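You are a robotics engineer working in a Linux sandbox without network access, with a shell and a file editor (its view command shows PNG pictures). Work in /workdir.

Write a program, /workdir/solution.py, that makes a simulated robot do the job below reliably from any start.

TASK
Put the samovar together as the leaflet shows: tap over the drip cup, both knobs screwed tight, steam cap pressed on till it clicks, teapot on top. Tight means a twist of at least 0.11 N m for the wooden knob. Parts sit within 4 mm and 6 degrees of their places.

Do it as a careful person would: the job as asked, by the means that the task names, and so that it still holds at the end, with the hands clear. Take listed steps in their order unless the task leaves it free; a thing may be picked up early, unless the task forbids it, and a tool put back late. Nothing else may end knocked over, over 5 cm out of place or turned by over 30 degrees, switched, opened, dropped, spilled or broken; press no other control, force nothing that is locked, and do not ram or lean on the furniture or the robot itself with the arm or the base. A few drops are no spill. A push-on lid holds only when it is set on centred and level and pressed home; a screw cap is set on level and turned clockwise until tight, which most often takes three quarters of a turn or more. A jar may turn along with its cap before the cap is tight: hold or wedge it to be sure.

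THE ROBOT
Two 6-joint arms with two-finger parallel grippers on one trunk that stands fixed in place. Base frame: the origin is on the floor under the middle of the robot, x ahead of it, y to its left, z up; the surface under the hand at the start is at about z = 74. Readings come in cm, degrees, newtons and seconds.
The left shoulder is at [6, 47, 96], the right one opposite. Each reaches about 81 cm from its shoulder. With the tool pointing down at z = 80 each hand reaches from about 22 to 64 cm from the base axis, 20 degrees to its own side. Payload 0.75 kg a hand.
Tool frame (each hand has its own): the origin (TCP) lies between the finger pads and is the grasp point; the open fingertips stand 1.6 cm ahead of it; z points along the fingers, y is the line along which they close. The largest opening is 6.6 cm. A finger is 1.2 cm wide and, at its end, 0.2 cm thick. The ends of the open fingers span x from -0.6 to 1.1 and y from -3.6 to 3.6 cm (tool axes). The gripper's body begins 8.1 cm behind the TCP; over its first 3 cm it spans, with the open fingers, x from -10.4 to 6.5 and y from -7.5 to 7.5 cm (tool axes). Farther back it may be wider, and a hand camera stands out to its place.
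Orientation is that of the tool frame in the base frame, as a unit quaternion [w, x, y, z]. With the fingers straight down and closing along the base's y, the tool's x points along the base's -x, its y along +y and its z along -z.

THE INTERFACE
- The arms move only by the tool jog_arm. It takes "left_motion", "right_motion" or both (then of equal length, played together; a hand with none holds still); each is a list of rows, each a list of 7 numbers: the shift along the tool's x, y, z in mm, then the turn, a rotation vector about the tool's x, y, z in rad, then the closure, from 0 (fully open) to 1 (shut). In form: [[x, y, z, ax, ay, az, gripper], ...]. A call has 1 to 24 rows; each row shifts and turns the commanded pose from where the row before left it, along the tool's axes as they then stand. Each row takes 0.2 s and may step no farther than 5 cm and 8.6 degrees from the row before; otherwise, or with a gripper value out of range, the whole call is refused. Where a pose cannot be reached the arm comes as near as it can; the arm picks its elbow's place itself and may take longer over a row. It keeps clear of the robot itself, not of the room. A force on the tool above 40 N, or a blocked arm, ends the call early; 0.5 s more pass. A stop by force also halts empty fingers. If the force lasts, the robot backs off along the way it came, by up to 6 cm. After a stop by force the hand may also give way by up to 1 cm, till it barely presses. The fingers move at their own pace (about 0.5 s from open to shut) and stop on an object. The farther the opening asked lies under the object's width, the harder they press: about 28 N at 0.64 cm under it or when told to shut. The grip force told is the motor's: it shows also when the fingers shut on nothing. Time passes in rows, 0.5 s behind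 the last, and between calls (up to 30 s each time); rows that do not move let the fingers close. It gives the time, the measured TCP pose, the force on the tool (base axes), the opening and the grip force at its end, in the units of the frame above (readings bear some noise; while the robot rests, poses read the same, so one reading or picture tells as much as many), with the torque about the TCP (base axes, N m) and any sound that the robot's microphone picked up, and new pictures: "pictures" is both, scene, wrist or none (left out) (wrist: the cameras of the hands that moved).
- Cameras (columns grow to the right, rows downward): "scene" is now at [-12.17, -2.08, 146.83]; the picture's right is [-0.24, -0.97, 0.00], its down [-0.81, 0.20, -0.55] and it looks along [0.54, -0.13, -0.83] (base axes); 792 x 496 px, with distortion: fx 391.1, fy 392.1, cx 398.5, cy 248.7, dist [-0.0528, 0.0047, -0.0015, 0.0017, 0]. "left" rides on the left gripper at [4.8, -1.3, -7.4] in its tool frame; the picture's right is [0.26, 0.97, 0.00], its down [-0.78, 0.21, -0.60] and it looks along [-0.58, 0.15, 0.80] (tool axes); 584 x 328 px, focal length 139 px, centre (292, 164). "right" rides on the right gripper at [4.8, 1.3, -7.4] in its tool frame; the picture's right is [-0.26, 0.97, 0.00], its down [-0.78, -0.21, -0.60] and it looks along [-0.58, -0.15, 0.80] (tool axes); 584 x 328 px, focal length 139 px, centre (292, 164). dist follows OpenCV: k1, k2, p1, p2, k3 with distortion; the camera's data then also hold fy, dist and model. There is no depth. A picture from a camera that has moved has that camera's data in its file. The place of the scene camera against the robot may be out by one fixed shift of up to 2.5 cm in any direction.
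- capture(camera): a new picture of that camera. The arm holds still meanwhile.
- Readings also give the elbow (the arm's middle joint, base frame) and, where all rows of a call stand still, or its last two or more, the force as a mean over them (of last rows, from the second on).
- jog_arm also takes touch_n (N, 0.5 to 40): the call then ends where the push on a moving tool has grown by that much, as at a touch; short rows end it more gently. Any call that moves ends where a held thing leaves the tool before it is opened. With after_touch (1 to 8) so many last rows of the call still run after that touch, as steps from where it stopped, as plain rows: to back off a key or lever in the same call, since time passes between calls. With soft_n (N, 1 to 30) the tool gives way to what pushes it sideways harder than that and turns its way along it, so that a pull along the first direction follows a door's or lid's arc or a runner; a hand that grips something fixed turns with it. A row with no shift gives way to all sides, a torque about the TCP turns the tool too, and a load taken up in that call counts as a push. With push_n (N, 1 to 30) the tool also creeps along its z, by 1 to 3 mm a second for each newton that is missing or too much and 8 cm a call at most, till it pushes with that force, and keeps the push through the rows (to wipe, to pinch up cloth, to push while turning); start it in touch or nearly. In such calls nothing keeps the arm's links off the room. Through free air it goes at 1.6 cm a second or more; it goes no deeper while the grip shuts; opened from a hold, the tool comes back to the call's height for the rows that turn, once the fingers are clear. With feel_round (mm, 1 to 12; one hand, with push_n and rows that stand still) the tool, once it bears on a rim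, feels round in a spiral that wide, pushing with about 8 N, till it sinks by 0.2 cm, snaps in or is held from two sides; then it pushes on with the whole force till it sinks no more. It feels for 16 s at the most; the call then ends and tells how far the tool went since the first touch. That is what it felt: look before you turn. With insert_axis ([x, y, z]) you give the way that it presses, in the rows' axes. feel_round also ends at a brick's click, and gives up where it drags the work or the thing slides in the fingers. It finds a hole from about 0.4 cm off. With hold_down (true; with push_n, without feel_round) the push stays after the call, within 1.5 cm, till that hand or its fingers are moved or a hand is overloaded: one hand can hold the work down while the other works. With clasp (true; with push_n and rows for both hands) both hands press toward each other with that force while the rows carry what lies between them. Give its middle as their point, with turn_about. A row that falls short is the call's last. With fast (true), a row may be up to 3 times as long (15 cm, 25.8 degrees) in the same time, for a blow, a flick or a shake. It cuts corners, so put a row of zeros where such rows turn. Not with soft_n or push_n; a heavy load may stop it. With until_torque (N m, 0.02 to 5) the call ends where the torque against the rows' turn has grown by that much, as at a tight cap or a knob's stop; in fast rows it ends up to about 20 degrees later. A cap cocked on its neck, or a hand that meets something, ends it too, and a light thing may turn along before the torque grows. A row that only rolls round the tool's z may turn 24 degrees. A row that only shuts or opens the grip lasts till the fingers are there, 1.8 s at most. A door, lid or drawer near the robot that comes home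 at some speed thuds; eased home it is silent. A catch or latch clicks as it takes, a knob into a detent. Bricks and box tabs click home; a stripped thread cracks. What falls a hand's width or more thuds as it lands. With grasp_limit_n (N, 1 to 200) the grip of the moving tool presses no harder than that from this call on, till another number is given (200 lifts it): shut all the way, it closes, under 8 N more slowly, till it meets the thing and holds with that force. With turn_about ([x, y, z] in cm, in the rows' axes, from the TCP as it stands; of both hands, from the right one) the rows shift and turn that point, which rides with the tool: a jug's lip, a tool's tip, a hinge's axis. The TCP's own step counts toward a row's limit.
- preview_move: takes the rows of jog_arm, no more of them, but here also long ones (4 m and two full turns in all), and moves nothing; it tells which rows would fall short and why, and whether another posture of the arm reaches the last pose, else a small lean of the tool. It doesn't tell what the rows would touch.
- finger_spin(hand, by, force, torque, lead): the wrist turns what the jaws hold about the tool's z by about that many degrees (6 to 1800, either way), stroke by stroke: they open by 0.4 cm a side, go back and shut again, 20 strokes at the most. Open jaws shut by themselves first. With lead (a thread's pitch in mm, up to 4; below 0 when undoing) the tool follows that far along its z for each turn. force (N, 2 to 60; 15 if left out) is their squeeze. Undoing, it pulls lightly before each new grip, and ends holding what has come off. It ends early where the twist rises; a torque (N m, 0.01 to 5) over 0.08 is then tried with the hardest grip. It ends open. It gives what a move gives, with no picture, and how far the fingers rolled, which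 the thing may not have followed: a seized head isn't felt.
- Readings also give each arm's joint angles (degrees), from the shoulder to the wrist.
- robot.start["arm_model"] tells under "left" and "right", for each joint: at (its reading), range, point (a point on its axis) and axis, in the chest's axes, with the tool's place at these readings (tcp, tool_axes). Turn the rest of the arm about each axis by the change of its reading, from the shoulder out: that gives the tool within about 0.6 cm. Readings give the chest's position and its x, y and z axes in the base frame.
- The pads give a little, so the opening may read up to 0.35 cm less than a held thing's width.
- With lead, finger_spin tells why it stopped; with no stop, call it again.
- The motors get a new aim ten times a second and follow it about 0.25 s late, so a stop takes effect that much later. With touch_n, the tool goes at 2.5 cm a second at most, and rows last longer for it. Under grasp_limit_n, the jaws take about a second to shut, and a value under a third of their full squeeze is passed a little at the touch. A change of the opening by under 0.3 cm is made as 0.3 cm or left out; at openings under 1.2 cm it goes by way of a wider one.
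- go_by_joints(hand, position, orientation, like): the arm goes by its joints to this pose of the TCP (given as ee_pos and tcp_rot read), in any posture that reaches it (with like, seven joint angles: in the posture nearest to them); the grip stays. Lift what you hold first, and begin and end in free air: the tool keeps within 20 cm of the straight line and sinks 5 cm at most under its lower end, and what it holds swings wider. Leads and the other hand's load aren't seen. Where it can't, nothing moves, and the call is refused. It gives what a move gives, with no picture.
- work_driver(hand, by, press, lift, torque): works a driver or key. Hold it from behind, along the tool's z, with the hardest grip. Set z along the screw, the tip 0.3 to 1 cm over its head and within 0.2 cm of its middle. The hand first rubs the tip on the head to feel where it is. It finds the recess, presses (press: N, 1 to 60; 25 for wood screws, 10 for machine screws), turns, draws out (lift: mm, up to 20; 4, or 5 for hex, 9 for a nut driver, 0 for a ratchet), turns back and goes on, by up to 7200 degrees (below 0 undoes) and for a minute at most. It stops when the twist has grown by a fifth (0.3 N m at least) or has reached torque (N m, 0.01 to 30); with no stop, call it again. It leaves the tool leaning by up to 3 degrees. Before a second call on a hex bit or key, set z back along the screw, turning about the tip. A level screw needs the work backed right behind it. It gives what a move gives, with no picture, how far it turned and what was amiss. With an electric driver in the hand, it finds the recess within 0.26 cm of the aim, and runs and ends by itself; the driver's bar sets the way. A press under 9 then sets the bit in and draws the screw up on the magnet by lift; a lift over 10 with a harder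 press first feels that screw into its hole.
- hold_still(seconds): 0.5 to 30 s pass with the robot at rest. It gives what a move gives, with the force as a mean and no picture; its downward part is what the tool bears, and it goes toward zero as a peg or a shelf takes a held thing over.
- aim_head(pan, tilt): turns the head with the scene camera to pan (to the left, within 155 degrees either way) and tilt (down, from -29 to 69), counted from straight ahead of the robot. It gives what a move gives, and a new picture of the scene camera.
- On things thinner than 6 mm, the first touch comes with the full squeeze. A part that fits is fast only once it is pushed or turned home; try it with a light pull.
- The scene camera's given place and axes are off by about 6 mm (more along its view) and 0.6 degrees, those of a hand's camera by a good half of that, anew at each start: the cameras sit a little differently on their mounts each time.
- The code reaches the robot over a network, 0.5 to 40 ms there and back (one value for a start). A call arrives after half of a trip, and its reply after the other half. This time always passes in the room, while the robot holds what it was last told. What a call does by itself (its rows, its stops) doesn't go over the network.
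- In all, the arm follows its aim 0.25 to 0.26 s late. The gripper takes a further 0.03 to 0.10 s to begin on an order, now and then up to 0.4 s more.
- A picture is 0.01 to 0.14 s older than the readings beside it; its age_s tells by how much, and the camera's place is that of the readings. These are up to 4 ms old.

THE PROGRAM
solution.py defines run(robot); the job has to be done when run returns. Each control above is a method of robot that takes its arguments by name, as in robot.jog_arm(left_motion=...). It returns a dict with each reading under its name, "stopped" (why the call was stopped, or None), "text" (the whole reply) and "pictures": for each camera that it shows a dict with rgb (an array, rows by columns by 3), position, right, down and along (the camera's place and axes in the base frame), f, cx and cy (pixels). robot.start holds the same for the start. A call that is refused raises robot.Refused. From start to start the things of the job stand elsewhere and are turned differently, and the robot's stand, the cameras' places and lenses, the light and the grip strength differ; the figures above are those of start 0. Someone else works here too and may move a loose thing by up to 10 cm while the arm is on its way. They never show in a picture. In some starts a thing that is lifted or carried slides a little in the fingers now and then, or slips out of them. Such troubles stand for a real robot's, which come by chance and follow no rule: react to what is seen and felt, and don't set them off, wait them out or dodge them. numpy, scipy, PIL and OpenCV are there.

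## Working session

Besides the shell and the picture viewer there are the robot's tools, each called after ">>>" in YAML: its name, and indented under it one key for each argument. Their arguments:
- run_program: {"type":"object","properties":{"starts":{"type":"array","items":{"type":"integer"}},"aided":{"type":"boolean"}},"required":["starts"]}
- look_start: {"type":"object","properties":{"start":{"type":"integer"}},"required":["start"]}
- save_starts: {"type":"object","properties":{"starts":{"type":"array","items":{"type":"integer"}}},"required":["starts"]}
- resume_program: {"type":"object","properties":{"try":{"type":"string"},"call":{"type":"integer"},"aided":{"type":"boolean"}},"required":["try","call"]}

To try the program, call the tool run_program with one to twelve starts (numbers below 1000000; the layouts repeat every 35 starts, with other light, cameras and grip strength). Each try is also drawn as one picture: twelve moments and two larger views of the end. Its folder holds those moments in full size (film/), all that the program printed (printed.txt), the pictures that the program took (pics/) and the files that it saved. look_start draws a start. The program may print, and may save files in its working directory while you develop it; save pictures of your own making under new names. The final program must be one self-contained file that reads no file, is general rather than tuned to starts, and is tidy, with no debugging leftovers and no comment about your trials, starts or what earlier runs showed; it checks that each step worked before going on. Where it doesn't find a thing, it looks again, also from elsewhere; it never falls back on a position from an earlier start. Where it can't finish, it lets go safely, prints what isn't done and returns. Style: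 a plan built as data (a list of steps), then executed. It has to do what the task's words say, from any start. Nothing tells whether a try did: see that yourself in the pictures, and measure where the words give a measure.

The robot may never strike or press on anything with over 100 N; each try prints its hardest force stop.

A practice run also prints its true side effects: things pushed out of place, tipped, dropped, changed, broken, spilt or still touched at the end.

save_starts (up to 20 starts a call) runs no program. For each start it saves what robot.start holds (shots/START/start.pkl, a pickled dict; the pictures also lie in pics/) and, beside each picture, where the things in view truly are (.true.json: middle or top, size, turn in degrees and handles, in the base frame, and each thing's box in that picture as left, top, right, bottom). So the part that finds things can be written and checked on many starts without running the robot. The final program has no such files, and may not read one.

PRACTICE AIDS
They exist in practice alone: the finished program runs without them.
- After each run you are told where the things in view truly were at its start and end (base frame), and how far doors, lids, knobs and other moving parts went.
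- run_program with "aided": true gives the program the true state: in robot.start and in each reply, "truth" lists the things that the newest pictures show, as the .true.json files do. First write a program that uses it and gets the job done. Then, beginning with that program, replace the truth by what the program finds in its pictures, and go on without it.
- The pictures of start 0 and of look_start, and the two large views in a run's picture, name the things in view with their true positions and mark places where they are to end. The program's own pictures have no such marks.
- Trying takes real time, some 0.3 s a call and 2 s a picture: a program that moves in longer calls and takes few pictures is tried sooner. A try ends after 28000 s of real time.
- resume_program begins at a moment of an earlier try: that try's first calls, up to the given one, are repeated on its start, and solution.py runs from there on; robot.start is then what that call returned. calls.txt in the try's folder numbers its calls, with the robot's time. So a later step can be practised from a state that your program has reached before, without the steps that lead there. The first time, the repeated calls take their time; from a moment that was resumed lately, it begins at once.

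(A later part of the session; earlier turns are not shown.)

```bash
cd /workdir/dev; cat src/90_hands.py
```

```text
# ---------------------------------------------------------------- handling

ON_TABLE, HELD_BY = spread(50, .03, .2, 500), spread(.2, 50, 500, 500)
RELEASE_HEIGHTS = {'drop': .75, 'rest': .25, 'centre': .25, 'stand': -.15}  # cm over the seat
STROKE = 170.  # degrees that the wrist rolls either way
FREE_TURN, MOST_TURN = 1950, 2900  # degrees
RISING, TIGHT = .04, .155  # N m beyond the wrist's friction
LEAN_PER_TWIST = 1.8  # cm for a N m
SCREW_PUSH = .25  # cm by which the hand aims under the knob while it turns it
HARDEST_PRESS = 32.  # N
LEAN_PER_PUSH = .025  # cm for a N
UNPRESSED = .3  # cm that a cap stands over its seat before it snaps on
FREE_TO_SPIN = {'tap key'}  # what may turn unseen in its seat while other parts are handled
SHUT = .12  # cm of opening under which the fingers are empty


class Worker(Planner):
    """Picks parts up, carries them and sets them down, looking before each touch."""

    def __init__(self, robot):
        super().__init__(robot)
        self.held, self.shaken = None, set()

    def forget(self, name):
        """Give up what is believed of a part, so that it is searched for anew; one that bears others stays under them."""
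        if not self.belief.riders(name):
            if self.belief.parents[name] in PARTS:
                self.last_seats[name] = self.belief.offsets[name]
            self.belief.hang(name, None)
            self.known = [other for other in self.known if other != name]

    def rest_on_seat(self, name):
        """Take it as known that a part is down on its seat, however it is turned."""
        step = STEPS[name]
        seat = raised(self.seat(name), THREAD * (step.finish == 'screw'))
        seat = seat @ turn(Z, turn_from(seat, self.belief.pose(name)))
        self.belief.pin(name, step.onto, seat, spread(50 if step.finish == 'centre' else .15, .05, 1, 500))

    def lose(self, name):
        """A part has left the fingers: it lies in its seat if it was just over that, else who knows where."""
        step = STEPS[name]
        offset = (self.belief.pose(name) - self.seat(name))[:3, 3] if step.onto in self.done else np.full(3, np.inf)
        self.belief.hang(name, step.onto if norm(offset[:2]) < 3 else None)
        if self.belief.parents[name]:
            self.belief.loosen(name, spread(.4 + norm(offset[:2]) / 2, 3, 5, 3))
            self.rest_on_seat(name)
        if norm(offset[:2]) > 1.5 or offset[2] > step.depth + 1:
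            self.forget(name)

    def confirm(self, hand, name):
        """Look whether a part that has left the fingers lies where it is believed; in doubt, with the head too."""
        if self.look(hand, name) is False and not self.belief.riders(name):
            say('UNCONFIRMED', name)  #dev
            if not self.overlook(name):
                self.forget(name)
                raise Trouble(f'the {name} is not where it was left')

    def check(self, hand, name):
        """Look, and insist that a part on the table is about where it was believed."""
        before = self.belief.pose(name)
        if not self.look(hand, name) and not self.belief.parents[name]:
            self.forget(name)
            raise Trouble(f'the {name} does not show where it was')
        self.need_all()
        moved = between(before, self.belief.pose(name))
        if norm(moved[:2]) > 2 or norm(moved[3:]) > .2:
            raise Trouble(f'the {name} has moved')

    def grasp(self, name, leg, landmark=None):
        """Take hold of a part, going by the looks of a landmark if one is given."""
        arm, grips, belief = self.arms[leg.hand], leg.grips, self.belief

        def tool(height=0.):
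            return raised(belief.pose(name) @ leg.grip, height)

        self.need_all()
        self.failed.append(tool())
        arm.set_fingers(grips.opening)
        self.go(leg.hand, belief.readings_for(leg.hand, tool(grips.rise + 1)))
        self.check(leg.hand, landmark or name)
        arm.glide(tool(grips.rise - 2))
        self.check(leg.hand, landmark or name)
        arm.settle(tool(grips.rise - 2), PAD, across=.13, up=.3)
        arm.glide(tool(.1))
        arm.settle(tool(), PAD, across=.15, tries=6)
        say('  pick', name, leg.hand, 'miss', between(arm.tool, tool()), arm.joints, true_gap(self, name))  #dev
        self.handled.add(name)
        if norm(between(arm.tool, tool())[:3]) > .8:
            raise Trouble(f'the hand does not get at the {name}')
        arm.bear(0)
        width = arm.set_fingers(0)
        say('  width', width)  #dev
        if not max(grips.width - .6, SHUT) < width < grips.width + 1:
            self.forget(name)
            raise Trouble(f'the fingers missed the {name}')
        self.failed.pop()
        self.last_seats.pop(name, None)
        self.shaken = FREE_TO_SPIN - {name}
        belief.hang(name, leg.hand)
        belief.loosen(name, spread(.15, .1, 1.5, 1.5))

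    def drag(self, name, leg):
        """Turn a part on its seat, or slide it on the table, bearing some of its weight."""
        arm, belief, under = self.arms[leg.hand], self.belief, self.belief.parents[name]
        place, landmark = inv(belief.pose(under)) @ leg.goal, under if name in FREE_TO_SPIN else name
        self.grasp(name, leg, landmark)
        leg = leg._replace(goal=belief.pose(under) @ place)
        arm.bear(min(leg.grips.load, 2 if under else HEAVY))
        for share in (0, .8, .5):
            behind = (arm.aim - arm.aims_for(arm.joints)) * [1, 0, 0, 1, 0, 1] * share
            step = between(belief.pose(name), leg.goal)
            count = int(max(norm(step[:2]), 15 * abs(step[5])) / .6) + 2
            poses = slid(belief.pose(name), leg.goal, np.arange(1, count + 1) / count) @ inv(belief.offsets[name])
            for piece in np.array_split(poses, count // 12 + 1):
                arm.send(arm.aims_for(np.array([belief.readings_for(leg.hand, pose) for pose in piece])) + behind)
                say('  drag', between(leg.goal, belief.pose(name)) * [1, 1, 1, 57, 57, 57], self.reply[leg.hand + '_width'], self.reply[leg.hand + '_contact_force'])  #dev
        belief.loosen(name, spread(.1, .1, 1, 2) if under else spread(.4, .2, 1, 6))
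        if under == 'urn':
            belief.loosen(under, spread(.05, .02, .2, 6))
        self.let_go(name, leg, under)
        if under:
            self.rest_on_seat(name)
        self.look(leg.hand, landmark)
        say('  dragged', between(leg.goal, belief.pose(name)) * [1, 1, 1, 57, 57, 57], true_gap(self, name))  #dev

    def lift(self, name, leg):
        arm, belief = self.arms[leg.hand], self.belief
        lifted = raised(arm.tool, 3)
        belief.loads[leg.hand] = leg.grips.load
        arm.bear(leg.grips.load)
        for _ in range(3):
            if arm.tool[2, 3] < lifted[2, 3] - .7:
                arm.glide(lifted)
        self.held = name, leg
        midway = [leg.grip @ shift(PAD)] + [np.eye(4)] * (leg.grips is KEY_BY_FACES)
        for place in midway:
            point = (belief.pose(name) @ place)[:3, 3]
            belief.gauge(name, leg.hand, point, arm.tool[:3, 1], (arm.tool[:3, 3] - point) @ arm.tool[:3, 1], .04)
        if PARTS[name].turns != ANY_TURN:
            squared = belief.turn_doubt(name, leg.hand) < (20 if PARTS[name].shape is KEY else 4.5)
            belief.loosen(name, spin(belief.pose(name), 20 if squared else 8))
            if squared:
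                belief.align(name, leg.hand, arm.tool @ inv(leg.grip), .8)
        self.watch(leg.hand, name, 0)
        say('  in hand', between(inv(leg.grip), belief.offsets[name]) * [1, 1, 1, 57, 57, 57], true_gap(self, name))  #dev

    def fasten(self, name):
        """Take it as known that a part is fixed on its seat."""
        self.held = None
        self.belief.enter(name, shift(STEPS[name].seat), spread(.02, .04, .2, .1), STEPS[name].onto)

    def screw(self, name, leg, free_turn):
        """Turn a knob on its stud: by whole strokes for free_turn degrees, then little by little till it is tight.

        Each new grip is centred on the stud. The twist would turn the lid along, so the hand leans the other way as it grows.
        """
        arm, lid = self.arms[leg.hand], self.belief.pose(STEPS[name].onto)
        self.fasten(name)
        self.belief.loosen(STEPS[name].onto, spread(.1, .02, .2, 20))
        self.belief.loosen('urn', spread(.05, .02, .2, 4))
        arm.bear(0)
        toward = inv(jacobian(chain(leg.hand, arm.joints)))[:5, :3]
        against = unit(np.cross(Z, arm.tool[:3, 3] - lid[:3, 3]))
        stud = np.r_[arm.tool[:2, 3], min(arm.tool[2, 3], (self.seat(name) @ leg.grip)[2, 3] + THREAD - .2)]
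        easy, turned, twists, twist = arm.aim[:5], 0, [], 0
        while twist < TIGHT:
            if turned > MOST_TURN:
                self.belief.hang(name, leg.hand)
                self.held = name, leg
                raise Trouble(f'the {name} does not get tight')
            if arm.aim[5] > STROKE - (60 if twist > RISING else 5):
                arm.send(np.r_[easy, arm.aim[5] - 7 * twist][None])
                place = arm.tool[:3, 3] if twist > RISING else stud - Z * PITCH * turned / 360
                arm.set_fingers(leg.grips.width + 1)
                arm.roll(-STROKE)
                say('  sprang', arm.tool[:3, 3] - place)  #dev
                easy = easy + .7 * toward @ (place - arm.tool[:3, 3])
                arm.settle(shift(place - arm.tool[:3, 3]) @ arm.tool, across=.17, up=.3)
                if arm.set_fingers(0) < leg.grips.width - .6:
                    self.forget(name)
                    raise Trouble(f'the {name} has come off its stud')
            step = min(STROKE - arm.aim[5], 3 if twist > RISING else max(free_turn - turned, 6))
            pushing = easy + toward @ (against * LEAN_PER_TWIST * twist * (twist > RISING) - Z * SCREW_PUSH)
            if step > 6:
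                arm.roll(arm.aim[5] + step, pushing, until_torque=2 * TIGHT)
            else:
                arm.roll(arm.aim[5] + step, pushing)
            turned += step
            easy = easy + toward @ against * ((stud - arm.tool[:3, 3]) @ against) * min(step / 60, .4)
            twists.append(self.reply[leg.hand + '_wrist_torque'][2])
            twist = np.mean(twists[-3:]) - min(np.median(twists), .05)
            if twist > RISING or step > 6: say(f'  TURN {turned:.0f} {twists[-1]} {twist:.3f}', self.reply[leg.hand + '_contact_force'], arm.tool[:3, 3] - self.belief.pose(name)[:3, 3], self.reply[leg.hand + '_width'])  #dev
        self.fastened.append(name)

    def press(self, name, hand):
        """Push a cap down with the tips of the shut fingers, harder and harder, till a snap is heard.

        The push would tip the urn, so the hand leans toward its middle as the push grows.
        """
        arm, snaps = self.arms[hand], self.snaps
        self.look(hand)
        arm.set_fingers(0)
        tip = np.array([.18 - np.clip(3 * arm.tool[2, 0], -.5, .5), 0, 1.6])
        top = self.seat(name)[:3, 3] + Z * (PARTS[name].shape.height + UNPRESSED)
        start = arm.before_dip(shift(top - apply(arm.tool, tip[None])[0]) @ arm.tool, .62)
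        arm.glide(start)
        arm.settle(start, tip, .1, .2)
        arm.dip(1.5, resistance=4)
        touching, place, leaning = arm.joints, arm.tool[:3, 3], 0
        inward = unit((self.belief.pose('urn')[:3, 3] - top) * [1, 1, 0])
        toward = inv(jacobian(chain(hand, touching)))[:, :3] @ inward
        for push in np.arange(8, 1.6 * HARDEST_PRESS, 2):
            if self.snaps == snaps and arm.upthrust < HARDEST_PRESS and apply(arm.tool, tip[None])[0, 2] > top[2] - .8:
                leaning += .5 * (place - arm.tool[:3, 3]) @ inward
                arm.bear(-push, touching + toward * (leaning + LEAN_PER_PUSH * (push - 8)))
                say('  press', arm.upthrust, arm.tool[2, 3], self.reply[hand + '_contact_force'], apply(arm.tool, tip[None])[0] - top)  #dev
        arm.bear(0, touching)
        arm.glide(raised(arm.tool, 3), free=False)
        arm.set_fingers(PARTS[name].grips[0].opening)
        self.belief.loosen('urn', spread(.05, .02, .2, 2))
        if self.snaps == snaps:
            raise Trouble(f'the {name} does not click')

    def let_go(self, name, leg, onto):
        arm, belief = self.arms[leg.hand], self.belief
        self.held = None
        if belief.parents[name] == leg.hand:
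            belief.hang(name, onto)
            belief.loosen(name, spread(.2, .15, 2, 1))
        else:
            belief.pin(name, leg.hand, shift((arm.tool @ inv(leg.grip) - belief.pose(name))[:3, 3]) @ belief.pose(name), HELD_BY)
        if onto is None:
            belief.pin(name, None, leg.goal, ON_TABLE)
        belief.loads[leg.hand] = 0
        arm.bear(0)
        arm.set_fingers(min(self.reply[leg.hand + '_width'] + 1.1, leg.grips.opening))
        say('  opened', between(belief.pose(name) @ leg.grip, arm.tool) * [1, 1, 1, 57, 57, 57])  #dev
        arm.glide(raised(arm.tool, leg.grips.rise), pace=.5, free=False)

    def deliver(self, name, leg):
        """Take the held part to the leg's end, and leave it there."""
        belief, snaps, self.held = self.belief, self.snaps, (name, leg)
        step = STEPS[name] if leg.final else Step(name, None, None, 0., 'stand')
        place, thread = inv(belief.pose(step.onto)) @ leg.goal, THREAD * (step.finish == 'screw')
        approach = Approach(self, leg.hand, name, step.onto, raised(place, thread), step.depth - thread)
        self.go(leg.hand, belief.readings_for(leg.hand, approach.tool(step.depth + 2.5)))
        approach.watch(.1)
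        if step.finish == 'screw':
            approach.catch_thread()
            self.screw(name, leg, FREE_TURN)
        elif step.finish == 'press':
            approach.insert()
        else:
            approach.set_down(RELEASE_HEIGHTS[step.finish], step.finish == 'centre')
        say('  down', between(approach.goal, belief.pose(name)) * [1, 1, 1, 57, 57, 57])  #dev
        felt_home = leg.final and (approach.height < .5 or approach.gives_way) and PARTS[name].shape.radius < SMALL
        self.let_go(name, leg, step.onto)
        if felt_home and name not in self.fastened:
            self.rest_on_seat(name)
        if step.finish == 'press':
            if self.snaps == snaps:
                self.press(name, leg.hand)
            self.fasten(name)
            self.fastened.append(name)
        self.confirm(leg.hand, step.onto if name in self.fastened else name)
        say('  placed', name, between(approach.goal, belief.pose(name)) * [1, 1, 1, 57, 57, 57], true_gap(self, name))  #dev

    def screw_on(self, name, leg):
        """Finish a knob that was left on its stud."""
        self.grasp(name, leg)
        self.screw(name, leg, 0)
        self.let_go(name, leg, STEPS[name].onto)
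        self.look(leg.hand, STEPS[name].onto)

    def carry(self, name, leg):
        """Take a part along one leg of its way. A wide one will hide its seat, so that is looked at first."""
        say('LEG', name, leg.hand, f'cost {leg.cost:.1f}', leg.final, self.belief.pose(name)[:3, 3].round(), '->', leg.goal[:3, 3].round(), f'yaw {heading(leg.goal[:3, 0]):.0f} lean {lean(leg.goal):.0f} tilt {180 - lean(leg.goal @ leg.grip):.0f}')  #dev
        onto = STEPS[name].onto if leg.final else None
        place = inv(self.belief.pose(onto)) @ leg.goal
        if onto and PARTS[name].shape.radius > 6 and not self.belief.parents[name]:
            self.go(leg.hand, self.belief.readings_for(leg.hand, raised(leg.goal @ leg.grip, STEPS[name].depth + 1)))
            self.look(leg.hand)
        if onto and self.foot_astray():
            raise Trouble('the foot has moved')
        self.grasp(name, leg)
        self.lift(name, leg)
        self.deliver(name, leg._replace(goal=self.belief.pose(onto) @ place))

    def recover(self):
        """After trouble: get both hands empty and clear of all things."""
        for hand, arm in self.arms.items():
            name, leg = self.held if self.held and self.held[1].hand == hand else (None, None)
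            width, lost = self.reply[hand + '_width'], []
            if name and width < max(leg.grips.width - .6, SHUT):
                name = self.held = None
            if not name:
                lost = [part for part in PARTS if self.belief.parents.get(part) == hand]
                for part in lost:
                    self.lose(part)
                self.belief.loads[hand] = arm.load = 0
                if width < WIDEST - .3:
                    arm.set_fingers(min(width + 1.5, WIDEST))
            if clearance(*arm_balls(hand, arm.joints, hand_balls(width)), self.things()) < 2 or arm.adrift:
                arm.glide(raised(arm.tool, 6), free=False)
            if name:
                self.deliver(name, self.leg_aside(name, leg))
            for part in set(lost) & set(self.known):
                self.confirm(hand, part)
```

```bash
cd /workdir/dev; cat src/95_job.py src/78_plan.py
```

```text
# ---------------------------------------------------------------- the job

TRIES = 10
ELBOW_ROOM = Shape(20, [], [(0, 0, 13, 0, 20)])


class Builder(Worker):
    """Carries out the steps of the plan."""

    def unblock(self, name, plan, keep_clear, depth):
        """Move aside a part that leaves plan no room for this one. False: there is none."""
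        other = self.blocker(name, plan) if depth < 2 else None
        if other:
            self.stage(other, keep_clear + [(ELBOW_ROOM, shift(self.belief.pose(name)[:2, 3], TABLE))], depth + 1)
        return bool(other)

    def stage(self, name, keep_clear, depth=0, insist=True):
        """Move a part till it can be taken straight to its seat when its turn comes; returns that last leg."""
        def plan(without=()):
            return self.next_leg(name, without, keep_clear)

        for _ in range(6):
            leg = plan()
            if leg.final or np.isinf(leg.cost) and not insist:
                return leg
            if np.isfinite(leg.cost):
                self.carry(name, leg)
            elif not np.allclose(self.lifting_place(name), self.belief.pose(name)):
                self.slide(name, self.lifting_place(name), keep_clear, depth)
            elif not self.unblock(name, plan, keep_clear, depth):
                break
        raise Trouble(f'no way leads the {name} to its seat')

    def stage_all(self, name, path, keep_clear):
        """Clear a part's path, and make sure that it will put no other part out of reach."""
        for other in self.loose():
            pose = self.belief.pose(other)
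            if other not in (name, 'foot'):
                in_the_way = gaps_to(name, path, [(PARTS[other].shape, pose)]).min() < 1.2
                self.stage(other, keep_clear, insist=in_the_way or name != 'foot')

    def slide(self, name, goal, keep_clear=(), depth=0):
        def plan(without=()):
            return self.slide_leg(name, goal, without)

        path = slid(self.belief.pose(name), goal, np.linspace(0, 1, 16))
        keep_clear = list(keep_clear) + [(PARTS[name].shape, pose) for pose in path]
        if depth == 0:
            self.stage_all(name, path, keep_clear)
        for _ in range(4):
            leg = plan()
            if np.isfinite(leg.cost):
                say('SLIDE', name, leg.hand, f'cost {leg.cost:.1f}', leg.final, self.belief.pose(name)[:3, 3], f'yaw {heading(self.belief.pose(name)[:3, 0]):.0f} ->', leg.goal[:3, 3], f'yaw {heading(leg.goal[:3, 0]):.0f} tilt {180 - lean(leg.goal @ leg.grip):.0f}')  #dev
                return self.drag(name, leg)
            if not self.unblock(name, plan, keep_clear, depth):
                break
        raise Trouble(f'no room to take hold of the {name}')

    def set_up(self, name):
        """Slide the foot till it stands where both hands can build on it."""
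        for _ in range(7):
            if not self.choose_site():
                return self.done.append(name)
            self.slide(name, self.site)
        raise Trouble(f'the {name} does not follow')

    def bring(self, name):
        if name in self.twins and PARTS[name].turns == ONE_WAY:
            self.overlook()
        if name == 'urn':
            self.stage_all(name, self.seat(name)[None], [])
        on_its_stud = STEPS[name].finish == 'screw' and self.belief.parents[name] == STEPS[name].onto
        (self.screw_on if on_its_stud else self.carry)(name, self.stage(name, []))

    def seated(self, name, strictness):
        """Whether a part is down on its seat, however it is turned."""
        step = STEPS[name]
        if self.belief.parents[name] != step.onto or step.finish in ('screw', 'press'):
            return name in self.fastened
        unsure = PARTS[name].turns == ONE_WAY and self.belief.turn_doubt(name, step.onto) > 1.3
        say('  yaw doubt', name, self.belief.turn_doubt(name, step.onto))  #dev
        if step.finish == 'centre' or unsure:
            self.overlook()
        offset = inv(self.seat(name)) @ self.belief.pose(name)
        say('  misfit', name, between(np.eye(4), offset) * [1, 1, 1, 57, 57, 57], true_gap(self, name))  #dev
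        if (offset[2, 3] > .45 or lean(offset) > 4.5 or norm(offset[:2, 3]) > 1.2) and not self.belief.riders(name):
            return False
        self.rest_on_seat(name)
        aside = norm((self.belief.pose(name) - self.seat(name))[:2, 3])
        say('  aside', aside)  #dev
        return step.finish != 'centre' or aside < .4 * max(strictness, .6) or bool(self.belief.riders(name))

    def turned(self, name):
        """A part's turn against the samovar, whose heading lies between those of its foot and its urn."""
        part, urn = (turn_from(self.belief.pose('foot'), self.belief.pose(each)) for each in (name, 'urn'))
        return part - .67 * urn * ('urn' in self.done)

    def askew(self, name):
        """By how many degrees a seated part is turned from how it ought to be."""
        turns = PARTS[name].turns
        return 0 if turns == ANY_TURN else min(wrap(self.turned(name) - np.array(turns)), key=abs)

    def put(self, name):
        """Bring a part to its seat, and set it right there, to within a share of what the task allows. False: it was so."""
        self.done = [other for other in self.done if other != name]
        for count, strictness in enumerate((.5, .5, .65, .8, 1)):
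            if not self.seated(name, strictness):
                self.bring(name)
            elif abs(self.askew(name)) > 6 * strictness or name in self.shaken:
                self.slide(name, self.belief.pose(name) @ turn(Z, -self.askew(name)), depth=2)
            else:
                if PARTS[name].turns == ANY_TURN:
                    self.belief.offsets[name] = self.belief.offsets[name] @ turn(Z, -self.turned(name))
                self.done.append(name)
                return count > 0
        raise Trouble(f'the {name} does not sit well')

    def do(self, step):
        if self.missing():
            self.survey()
        if self.foot_astray():
            self.done.remove('foot')
        if 'foot' not in self.done:
            self.set_up('foot')
        if step.onto:
            self.put(step.part)
        for _ in range(4):
            if not any([self.put(name) for name in step.disturbs]):
                return
        raise Trouble('setting one part right keeps turning another')

    def attempt(self, step):
        """Carry out a step, mending what goes wrong on the way. False: it can't be done."""
        for tries in range(TRIES):
            try:
                if tries:
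                    self.recover()
                if tries % 3 == 2:
                    self.overlook()
                checkpoint(self, step)  #dev
                self.do(step)
                return True
            except Trouble as trouble:
                say('TROUBLE', trouble)  #dev
                print(f'{step.part}: {trouble}')
        return False

    def withdraw(self):
        """End with both hands empty and parked; what can't be put aside is lowered till it touches, and let go."""
        for tries in range(TRIES):
            try:
                if self.held and tries > 2:
                    (name, leg), self.held = self.held, None
                    self.arms[leg.hand].dip(self.belief.pose(name)[2, 3] - TABLE)
                self.recover()
                for hand in HANDS:
                    self.park(hand)
                return
            except Trouble as trouble:
                print(f'withdrawing: {trouble}')


def run(robot):
    builder = Builder(robot)
    builder.wake()
    for step in PLAN:
        if not builder.attempt(step):
            break
    builder.withdraw()
    undone = builder.loose()
    print('Not done: ' + ', '.join(undone) if undone else 'The samovar is put together.')
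# ---------------------------------------------------------------- the plan
# Each step: a part, what it goes onto, its seat there, how deep it sinks from the first touch
# to the seat, how it is left there, and the parts that this may shift, which are checked again afterwards.

Step = namedtuple('Step', 'part onto seat depth finish disturbs', defaults=[()])
BODY = ('urn', 'ring lid')

PLAN = [
    Step('foot', None, (0, 0, 0), 0., 'slide'),
    Step('ash pan', 'foot', (0, 0, 2.2), 4., 'rest'),
    Step('grate', 'foot', (0, 0, 4.4), 1.8, 'rest'),
    Step('urn', 'foot', (0, 0, 5.4), .8, 'rest'),
    Step('tap key', 'urn', (*SOCKET, 4.15), 2.35, 'drop'),
    Step('ring lid', 'urn', (0, 0, 12.4), 5., 'rest', BODY),
    Step('first knob', 'ring lid', (*STUDS[0], 1.), .8, 'screw', BODY),
    Step('second knob', 'ring lid', (*STUDS[1], 1.), .8, 'screw', BODY),
    Step('steam cap', 'ring lid', (*NIPPLE, 1.), .85, 'press', (*BODY, 'tap key')),
    Step('crown', 'ring lid', (0, 0, 3.4), 2., 'rest'),
    Step('teapot', 'crown', (0, 0, 3.19), 1.3, 'centre'),
    Step('teapot lid', 'teapot', (0, 0, 7.3), .6, 'rest', ('teapot',)),
]
STEPS = {step.part: step for step in PLAN}
```

```bash
cd /workdir/dev; cat src/82_survey.py src/85_planner.py
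```

```text
# ---------------------------------------------------------------- survey

# Places of the tool, pointing down, and the headings in which the left hand looks from them; the right one
# takes their mirror images. The second lot serves only while a part is missing.
VANTAGES = [[(31, 22, 100, -90), (40, 32, 101, 0)], [(32, 16, 100, 90), (50, 22, 102, -100), (44, 20, 102, 120), (28, 4, 101, 0)]]
RESTING_ARM = Shape(50, [], [(0, 0, 17, 0, 50)])


class Surveyor(Rig):
    """Moves the arms through free air, and finds the parts and the table's edges."""

    def __init__(self, robot):
        super().__init__(robot)
        self.table, self.last_seats = np.zeros((0, 2)), {}

    def missing(self):
        return [name for name in PARTS if name not in self.known and name != 'leaflet']

    def need_all(self):
        """Insist that no part is missing, for the hand might run into it."""
        if self.missing():
            raise Trouble('not in sight: ' + ', '.join(self.missing()))

    def park(self, hand):
        if abs(self.arms[hand].joints - PARKED[hand]).max() > 5:
            self.go_alone(hand, PARKED[hand])

    def overlook(self, name=None):
        """Look with the head, with both arms out of its view."""
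        for hand in HANDS:
            self.park(hand)
        return self.look('scene', name)

    def go(self, hand, joints):
        """Bring an arm to these readings on a clear path, with the other arm parked."""
        other = HANDS[hand == 'left']
        self.park(other)
        self.go_alone(hand, joints, [(RESTING_ARM, shift(20, SHOULDERS[other][1], 100))])

    def go_alone(self, hand, joints, extra=()):
        arm, balls, errors = self.arms[hand], hand_balls(self.reply[hand + '_width']), self.belief.flaws[hand][LASTING]
        held = [name for name in self.belief.riders(hand) if name in self.known]
        for name in held:
            own = shape_balls(PARTS[name].shape)
            balls = np.vstack([balls, np.c_[apply(inv(arm.tool) @ self.belief.pose(name), own[:, :3]), own[:, 3]]])
        route = Route(hand, arm.joints + errors, joints + errors, balls, arm.load, self.things(held) + list(extra))
        way = held and route.safe_way(lambda tools: self.risk(held[0], tools)) or route.short_way()
        if not way:
            raise Trouble(f'no clear path for the {hand} arm')
        arm.travel([stretch - errors for stretch in way])

    def table_margins(self, points):
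        """How far inside the table's edges, and ahead of the platform, each set of points lies."""
        margins = points[..., 0].min(-1) - PLATFORM_FRONT
        for corner, (x, y) in zip(self.table, unit(np.roll(self.table, -1, 0) - self.table)):
            margins = np.minimum(margins, (points @ [-y, x, 0]).min(-1) - corner @ [-y, x])
        return margins

    def risk(self, name, tools):
        """How bad a fall of the held part would be from each tool pose: from high up, near the table's edge, onto something."""
        shape, places = PARTS[name].shape, (tools @ self.belief.offsets[name])[..., None, :3, 3]
        heights = (places[..., 0, 2] - TABLE).clip(0)
        onto_things = clearance(places * [1, 1, 0] + Z * (TABLE + 2), np.array([min(shape.radius, 8)]), self.things([name]), False) < 1
        return 1 + heights / 4 + 8 * np.exp(-self.table_margins(places).clip(-5) / (4 + heights / 3)) + 2 * onto_things

    def wake(self):
        """Bring the arms out of the head's view, and turn it to the table."""
        for hand in HANDS:
            self.calibrate(hand, self.robot.start['pictures'][hand])
            self.arms[hand].jump(PARKED[hand])
        head = Picture(self.call('aim_head', pan=0, tilt=50)['pictures']['scene'])
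        self.belief.enter('scene camera', head.pose, spread(1.3, 1.3, .6, .6))

    def note_leaflet(self, picture):
        picture.pose = self.belief.pose(picture.camera)
        pose = locate_leaflet(picture, tones(picture))
        if pose is not None:
            self.enter('leaflet', pose, spread(1, .1, .1, 2))

    def note_table(self, picture, reach):
        picture.pose = self.belief.pose(picture.camera)
        points = np.vstack([self.table, table_points(picture, tones(picture), reach)])
        self.table = cv2.convexHull(points.astype(np.float32))[:, 0].astype(float)

    def scan(self, picture):
        self.study(picture)
        for name in self.missing():
            self.find(picture, name)

    def survey(self):
        """Look with the head, then with the hands, till every part is found; one that was left on its seat may still be there."""
        first = not len(self.table)
        for hand in HANDS:
            self.park(hand)
        pictures = [self.picture('scene')]
        if first:
            self.note_leaflet(pictures[0])
        self.scan(pictures[0])
        for places, hand in itertools.product(VANTAGES, HANDS):
            side = np.sign(SHOULDERS[hand][1])
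            for x, y, z, yaw in places:
                joints = solve(hand, shift(x, y * side, z) @ turn(Z, yaw * side) @ DOWN)
                wanted = self.missing() or first and places is VANTAGES[0]
                if wanted and clearance(*arm_balls(hand, joints, hand_balls(WIDEST)), self.things()) > 3:
                    self.go(hand, joints)
                    pictures.append(self.picture(hand))
                    self.scan(pictures[-1])
                    self.note_table(pictures[-1], 1.7)
        if first:
            self.note_leaflet(pictures[0])
            self.note_table(pictures[0], 2.1)
        for name in self.missing():
            if name in self.last_seats:
                print(f'The {name} shows nowhere else, so it is taken to be on its seat.')
                self.enter(name, self.last_seats[name], spread(.6, .05, 1, 6), STEPS[name].onto)
        self.need_all()
# ---------------------------------------------------------------- planner
# A hold is a hand with one of a part's grips. Costs tell how awkward a hold is; inf where it can't be had.

Leg = namedtuple('Leg', 'cost hand grips grip goal final')
NO_LEG = Leg(np.inf, *[None] * 5)
RELAY_COST = 4.
RELAY_WEIGHTS = {'urn': 3, 'tap key': 2, 'ring lid': 1.5}
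HANDOVER_WEIGHTS = {'urn': 5, 'first knob': .8, 'second knob': .8}
STUD_REACH, EASY_REACH = 54., 61.
MOST_MOVED = 12.  # cm that a missing part may be from where it was last seen
PLACES = np.random.default_rng(0).uniform((22, -56, -180), (60, 56, 180), (1800, 3))


def reach_costs(hand, tools, rise, opening, load):
    """For an arm that comes straight down to each tool pose."""
    balls, tilts = hand_balls(opening), np.degrees(np.arccos(np.clip(-tools[..., 2, 2], -1, 1)))
    handy = (abs(tools[..., 2, 1]) < .14) & (tilts < 60)
    handy[handy] = (tools[handy][:, 2, :3] @ balls[:, :3].T - balls[:, 3]).min(1, initial=0) + tools[handy][:, 2, 3] > TABLE + .05
    joints = solve(hand, np.array([tools[handy], raised(tools[handy], rise)]))
    slack = leeway(joints).min(0)
    costs = np.full(tilts.shape, np.inf)
    costs[handy] = (np.where(slack > 3, 2.5 * np.exp(-slack / 7), np.inf) + .5 * (tilts[handy] / 40) ** 2
                    + .2 * (joints[0, :, 3] / 45) ** 2)
    if load > HEAVY:
        excess = torques(hand, joints[0], load)[:, 1] - MOST_TORQUE
        costs[handy] += np.where(excess < 0, 3 * np.exp(excess / .4), np.inf)
    return costs


def room_costs(hand, tools, rise, opening, things):
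    """For the open hand that comes straight down to each tool pose among things."""
    joints = solve(hand, np.array([raised(tools, height) for height in np.linspace(0, rise, 3)]))
    points, radii = arm_balls(hand, joints, hand_balls(opening))
    gaps = clearance(points, radii, things, False, 2.5).min(0)
    return np.where((gaps > .1) & (clearance(points[0], radii, []) > .05), 3 * np.exp(-gaps / .6), np.inf)


def swing_costs(hand, tools, others):
    """A slanted hand that rolls far between two poses tilts its load on the way, and a heavy one swings in the fingers."""
    roll = solve(hand, tools)[..., 3::2].sum(-1) - solve(hand, others)[..., 3::2].sum(-1)
    tilts = np.degrees(np.arccos(np.clip(-tools[..., 2, 2], -1, 1)))
    return np.where(tilts * (1 - np.cos(np.radians(roll) / 2)) > 13, np.inf, 0)


def heavy(name):
    return PARTS[name].grips[0].load > HEAVY


def carrying_costs(name, poses, other):
    """The costs by pose and hold of carrying a part between each pose and the other one."""
    if not heavy(name):
        return np.zeros((len(poses), 1))
    return np.hstack([swing_costs(hand, poses[:, None] @ grips.tools, other @ grips.tools)
                      for hand, grips in itertools.product(HANDS, PARTS[name].grips)])


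def holds(name):
    return [(hand, grips, tool) for hand in HANDS for grips in PARTS[name].grips for tool in grips.tools]


def holding_costs(name, poses, things=None, rise=0., most_load=np.inf):
    """The costs by the part's pose, its turn and the hold. Without things, only the reach counts."""
    turned, tables = poses[:, None] @ turn(Z, PARTS[name].turns), []
    for hand, grips in itertools.product(HANDS, PARTS[name].grips):
        tools, height = turned[:, :, None] @ grips.tools, max(rise, grips.rise)
        costs = reach_costs(hand, tools, height, grips.opening, min(grips.load, most_load))
        if things is not None and np.isfinite(costs).any():
            costs[np.isfinite(costs)] += room_costs(hand, tools[np.isfinite(costs)], height, grips.opening, things)
        tables.append(costs + grips.drawback)
    return np.concatenate(tables, -1)


def seating_costs(name, seat, things):
    costs = holding_costs(name, seat[None], things, STEPS[name].depth + 2.5)[0]
    if STEPS[name].finish == 'screw':
        costs[:, [tool[2, 2] > -.999 for _, _, tool in holds(name)]] = np.inf
    return costs


def cheapest_route(stops, ends):
    """The cost, the first hold and the rows of the cheapest way on from row 0.

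    For each place, stops holds the costs by hold, and ends the cost of going from there straight to the seat.
    """
    worth = ends
    for _ in range(3):
        arrivals = stops + RELAY_COST + worth[:, None]
        departures = stops + arrivals[1:].min(0)
        worth = np.minimum(ends, departures.min(1))
    rows = [0]
    while worth[rows[-1]] < ends[rows[-1]]:
        rows.append(1 + arrivals[1:, departures[rows[-1]].argmin()].argmin())
    return worth[0], departures[0].argmin(), rows


def make_leg(name, cost, hold, picks, puts, goal, final):
    """The leg with this hold, turned as suits best at its two ends."""
    hand, grips, tool = holds(name)[hold]
    first, last = (PARTS[name].turns[costs[:, hold].argmin()] for costs in (picks, puts))
    return Leg(cost, hand, grips, turn(Z, first) @ tool, goal @ turn(Z, last - first), final)


def slid(start, end, shares):
    step = between(start, end) * [1, 1, 0, 0, 0, 1]
    return np.array([nudge(start, step * share) for share in shares])


def gaps_to(name, poses, things, enough=4.):
    """How near a part would come to things in each of these poses."""
    balls = shape_balls(PARTS[name].shape)
    return clearance(apply(poses, balls[:, :3]), balls[:, 3], things, False, enough)


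def stacked(name, site):
    """Where a part ends if the foot stands at site."""
    step = STEPS[name]
    return site if step.onto is None else stacked(step.onto, site) @ shift(step.seat)


class Planner(Surveyor):
    """Chooses where the samovar is built, and how each part gets there."""

    def __init__(self, robot):
        super().__init__(robot)
        self.site, self.done, self.failed = None, [], []

    def loose(self):
        return [name for name in STEPS if name not in self.done]

    def seat(self, name):
        """Where a part is to end, reckoned from what is in place under it."""
        step = STEPS[name]
        if step.onto is None:
            return self.site
        return (self.belief.pose(step.onto) if step.onto in self.done else self.seat(step.onto)) @ shift(step.seat)

    def foot_astray(self):
        """Whether the foot, set up but not yet under the urn, has left its site."""
        if 'foot' not in self.done or 'urn' in self.belief.riders('foot'):
            return False
        moved = between(self.site, self.belief.pose('foot'))
        return 'foot' not in self.known or norm(moved[:2]) > 2 or abs(moved[5]) > np.radians(10)

    def standing_costs(self, name, poses):
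        """A part's base has to be on the table, and the rest of it had better be over it."""
        points = shape_balls(PARTS[name].shape)[:, :3]
        base, whole = (apply(poses, some[cv2.convexHull(np.float32(some[:, :2]), returnPoints=False)[:, 0]])
                       for some in (points[points[:, 1] > -6.5], points))
        firm, ahead = self.table_margins(base) > 1, whole[..., 0].min(-1) - PLATFORM_FRONT
        costs = .4 * np.maximum(-self.table_margins(whole), 0) + np.maximum(2 - ahead, 0)
        return np.where(firm & (ahead > 1), costs, np.inf)

    def sliding_costs(self, name, goals, room):
        """What it takes to slide a part to each goal and to clear so much room round it."""
        paths = np.array([slid(self.belief.pose(name), goal, np.linspace(.1, 1, 8)) for goal in goals])
        costs = self.standing_costs(name, paths[:, 2:]).max(1)
        costs[norm(goals - self.belief.pose(name), axis=(1, 2)) < .01] = 0
        for other, (shape, pose) in zip(self.known, self.things()):
            if other not in (name, *self.belief.riders(name)):
                swept = gaps_to(name, paths, [(shape, pose)]).min(1) < 1.5
                covered = norm(goals[:, :2, 3] - pose[:2, 3], axis=1) < room + shape.radius
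                weight = RELAY_WEIGHTS.get(other, 1) if other in self.loose() else 20
                costs += RELAY_COST * weight * (swept | covered & (other not in ('ash pan', 'grate', 'urn', 'leaflet'))) * (shape is not KNOB)
        return costs

    def building_cost(self, site, picks):
        """What it takes to bring all parts onto a foot at this site."""
        cost, things = 0, self.things(STEPS) + [(FOOT, site)]
        for name in self.loose()[1:]:
            puts = seating_costs(name, stacked(name, site), things).min(0)
            own_side = np.repeat(np.isfinite(picks[name]).reshape(2, -1).any(1), len(puts) // 2)
            relay = RELAY_COST * (RELAY_WEIGHTS.get(name, 1) + ~own_side * HANDOVER_WEIGHTS.get(name, .2)) + min(picks[name].min(), 5)
            cost += (np.minimum(picks[name], relay) + puts).min()
            things = things + [(PARTS[name].shape, stacked(name, site))]
            if np.isinf(cost):
                break
        return cost

    def pair_knobs(self, site):
        """Give each knob the stud on its side."""
        knobs = [step.part for step in PLAN if step.finish == 'screw' and step.part in self.loose()]
        sides = np.array([(self.belief.pose(name)[1, 3], stacked(name, site)[1, 3]) for name in knobs])
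        if len(knobs) == 2 and np.diff(sides, axis=0).prod() < 0:
            self.belief.swap(*knobs)

    def choose_site(self):
        """Choose the place for the foot at which all can be done with the least ado. False: it stands there."""
        start = self.belief.pose('foot')
        grid = np.array(list(itertools.product(np.arange(27, 52.), np.arange(-24, 25., 2), range(-165, 166, 15))))
        sites = np.vstack([start[None], placed_at(grid + [0, 0, heading(start[:3, 0])], UPRIGHT)])
        shoulders = np.array([SHOULDERS[hand][:2] for hand in HANDS])
        reaches = norm(apply(sites, np.c_[STUDS + [SOCKET], [0] * 3])[..., None, :2] - shoulders, axis=-1).min(-1)
        effort = np.r_[0, 5 + norm(grid[:, :2] - start[:2, 3], axis=1) / 10 + abs(grid[:, 2]) / 9]
        effort += np.exp((reaches - STUD_REACH - [0, 0, 4]) / .7).sum(1)
        guess = self.standing_costs('foot', sites)
        for name in self.loose()[1:]:
            shoulder = shoulders[norm(shoulders - self.belief.pose(name)[:2, 3], axis=1).argmin()]
            excess = norm(sites[:, :2, 3] - shoulder, axis=1) - EASY_REACH + 4 * (name == 'urn')
            guess += np.clip(excess / 2, 0, RELAY_COST) * RELAY_WEIGHTS.get(name, 1)
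        best = np.union1d(np.argsort(effort + guess)[:400], 0)
        guess[best] -= self.standing_costs('foot', sites[best]).clip(0, 99)
        effort[best] += self.sliding_costs('foot', sites[best], 13)
        self.pair_knobs(start)
        picks = {name: holding_costs(name, self.lifting_place(name)[None], self.things(STEPS))[0].min(0) for name in STEPS}
        costs = {}
        for k in [0, *best[np.argsort((effort + guess)[best])][:60]]:
            if len(costs) < 14 or np.isinf(min(costs.values())):
                costs[k] = effort[k] + self.building_cost(sites[k], picks)
        if np.isinf(min(costs.values())):
            raise Trouble('no place on the table is fit to build on')
        self.site = sites[min(costs, key=costs.get)]
        self.pair_knobs(self.site)
        return min(costs, key=costs.get) > 0

    def lifting_place(self, name):
        """Where a part is best lifted from: where it stands or, for a heavy one that is too far out, a place nearby."""
        start = self.belief.pose(name)
        if not heavy(name):
            return start
        steps = np.array([(0, 0, 0)] + list(itertools.product(range(-12, 1, 2), range(-8, 9, 2), [0])))
        goals = np.array([shift(step) @ start for step in steps])
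        costs = holding_costs(name, goals).min((1, 2))
        costs[1:] += 2 + norm(steps[1:], axis=1) / 10 + self.sliding_costs(name, goals[1:], -np.inf)
        return goals[costs.argmin()]

    def spots(self, name):
        """Free places on the table for a part, upright or no farther from that than it is now, and what speaks against each."""
        pose = self.belief.pose(name)
        poses = placed_at(PLACES, UPRIGHT)
        for k, rest in enumerate(rest for rest in PARTS[name].rests + PARTS[name].falls if 0 < lean(rest) < lean(pose) + 10):
            poses[k::3] = placed_at(PLACES[k::3], rest)
        margins = self.table_margins(apply(poses, shape_balls(PARTS[name].shape)[:, :3]))
        gaps = gaps_to(name, poses, self.things([name]), 8)
        costs = 2 * np.exp(-gaps / 3) + 3 * np.exp(-margins / 7) + norm(poses[:, :3, 3] - pose[:3, 3], axis=1) / 150
        if self.missing():
            costs += MOST_MOVED - gaps_to(name, poses, [(PARTS[lost].shape, self.belief.pose(lost)) for lost in self.missing()], MOST_MOVED)
        free = np.flatnonzero(np.minimum(gaps, margins) > 2)[:400]
        return poses[free], costs[free]

    def retry_costs(self, name):
        """By a part's turn and the hold: what speaks against taking it from about a tool pose that has failed before."""
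        tools = self.belief.pose(name) @ turn(Z, PARTS[name].turns)[:, None] @ np.array([tool for _, _, tool in holds(name)])
        return sum(2 * np.exp(-norm((tools - tool) * [1, 1, 1, .3], axis=(-1, -2)) ** 2) for tool in self.failed)

    def next_leg(self, name, without=(), keep_clear=()):
        """The first leg of the cheapest way to a part's seat.

        The last leg is planned for the time when the part's turn comes, and starts outside keep_clear.
        """
        earlier = list(itertools.takewhile(lambda other: other != name, self.loose()))
        built = [(PARTS[other].shape, self.seat(other)) for other in earlier]
        now, then = self.things([name, *without]), self.things([name, *without, *earlier]) + built
        puts = seating_costs(name, self.seat(name), self.things(self.loose()) + built if earlier else now)

        def last_legs(poses, costs):
            gaps = gaps_to(name, poses, built + list(keep_clear))[:, None]
            crowding = np.where(gaps > 1.2, 3 * np.exp((1.2 - gaps) / .7), np.inf)
            return costs.min(1) + carrying_costs(name, poses, self.seat(name)) + puts.min(0) + crowding

        start = self.belief.pose(name)[None]
        picks = holding_costs(name, start, then) + self.retry_costs(name)
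        direct = last_legs(start, picks).min()
        last = make_leg(name, direct, last_legs(start, picks).argmin(), picks[0], puts, self.seat(name), True)
        if direct < RELAY_COST + puts.min() + 2 or np.isinf(puts.min()):
            return last if np.isfinite(direct) else NO_LEG
        spots, drawbacks = self.spots(name)
        spots, drawbacks = np.vstack([start, spots]), np.r_[0, drawbacks]
        stops = holding_costs(name, spots) + drawbacks[:, None, None] / 2
        ends, unsure, rows = last_legs(spots, stops).min(1), set(range(len(spots))), [0]
        swings = carrying_costs(name, spots, start)
        while unsure & set(rows):
            for row in unsure & set(rows):
                extra = drawbacks[row] / 2 if row else self.retry_costs(name)
                stops[row] = holding_costs(name, spots[row, None], now)[0] + extra
                ends[row] = last_legs(spots[row, None], holding_costs(name, spots[row, None], then) + extra).min()
                unsure.remove(row)
            cost, hold, rows = cheapest_route(stops.min(1) + swings, ends)
        if len(rows) > 1:
            return make_leg(name, cost, hold, stops[0], stops[rows[1]], spots[rows[1]], False)
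        return last if np.isfinite(direct) else NO_LEG

    def slide_leg(self, name, goal, without=()):
        """The leg that slides a part as far toward a goal as one grip allows."""
        start, around = self.belief.pose(name), self.things([name, *without])
        for share in (1, .7, .5, .3, .2):
            path = slid(start, goal, np.linspace(0, share, 5))
            worst = holding_costs(name, path, around, most_load=HEAVY).max(0) + self.retry_costs(name)
            if worst.min() < 6:
                break
        return make_leg(name, worst.min(), worst.min(0).argmin(), worst, worst, path[-1], share == 1)

    def leg_aside(self, name, leg):
        """The leg to a free place on the table for a part that is in the hand, away from the end of the leg that has failed."""
        spots, costs = self.spots(name)
        tools = spots @ leg.grip
        costs += RELAY_COST * (norm(spots[:, :2, 3] - leg.goal[:2, 3], axis=1) < 8)
        costs += reach_costs(leg.hand, tools, leg.grips.rise, leg.grips.opening, leg.grips.load)
        if heavy(name):
            costs += swing_costs(leg.hand, tools, self.arms[leg.hand].tool)
        near = np.isfinite(costs)
        if near.any():
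            costs[near] += room_costs(leg.hand, tools[near], leg.grips.rise, leg.grips.opening, self.things([name]))
        if np.isinf(costs.min(initial=np.inf)):
            raise Trouble(f'no room to put the {name} down')
        return leg._replace(goal=spots[costs.argmin()], final=False)

    def blocker(self, name, plan):
        """A loose part that has to go before plan(without) finds a leg for this one, if there is any."""
        here = self.belief.pose(name)[:3, 3]
        others = sorted(set(self.loose()) - {name, 'foot'},
                        key=lambda other: norm(self.belief.pose(other)[:3, 3] - here) - PARTS[other].shape.radius)
        for count, other in enumerate(others[:4], 1):
            if np.isfinite(plan(others[:count]).cost):
                return other
        return None
```

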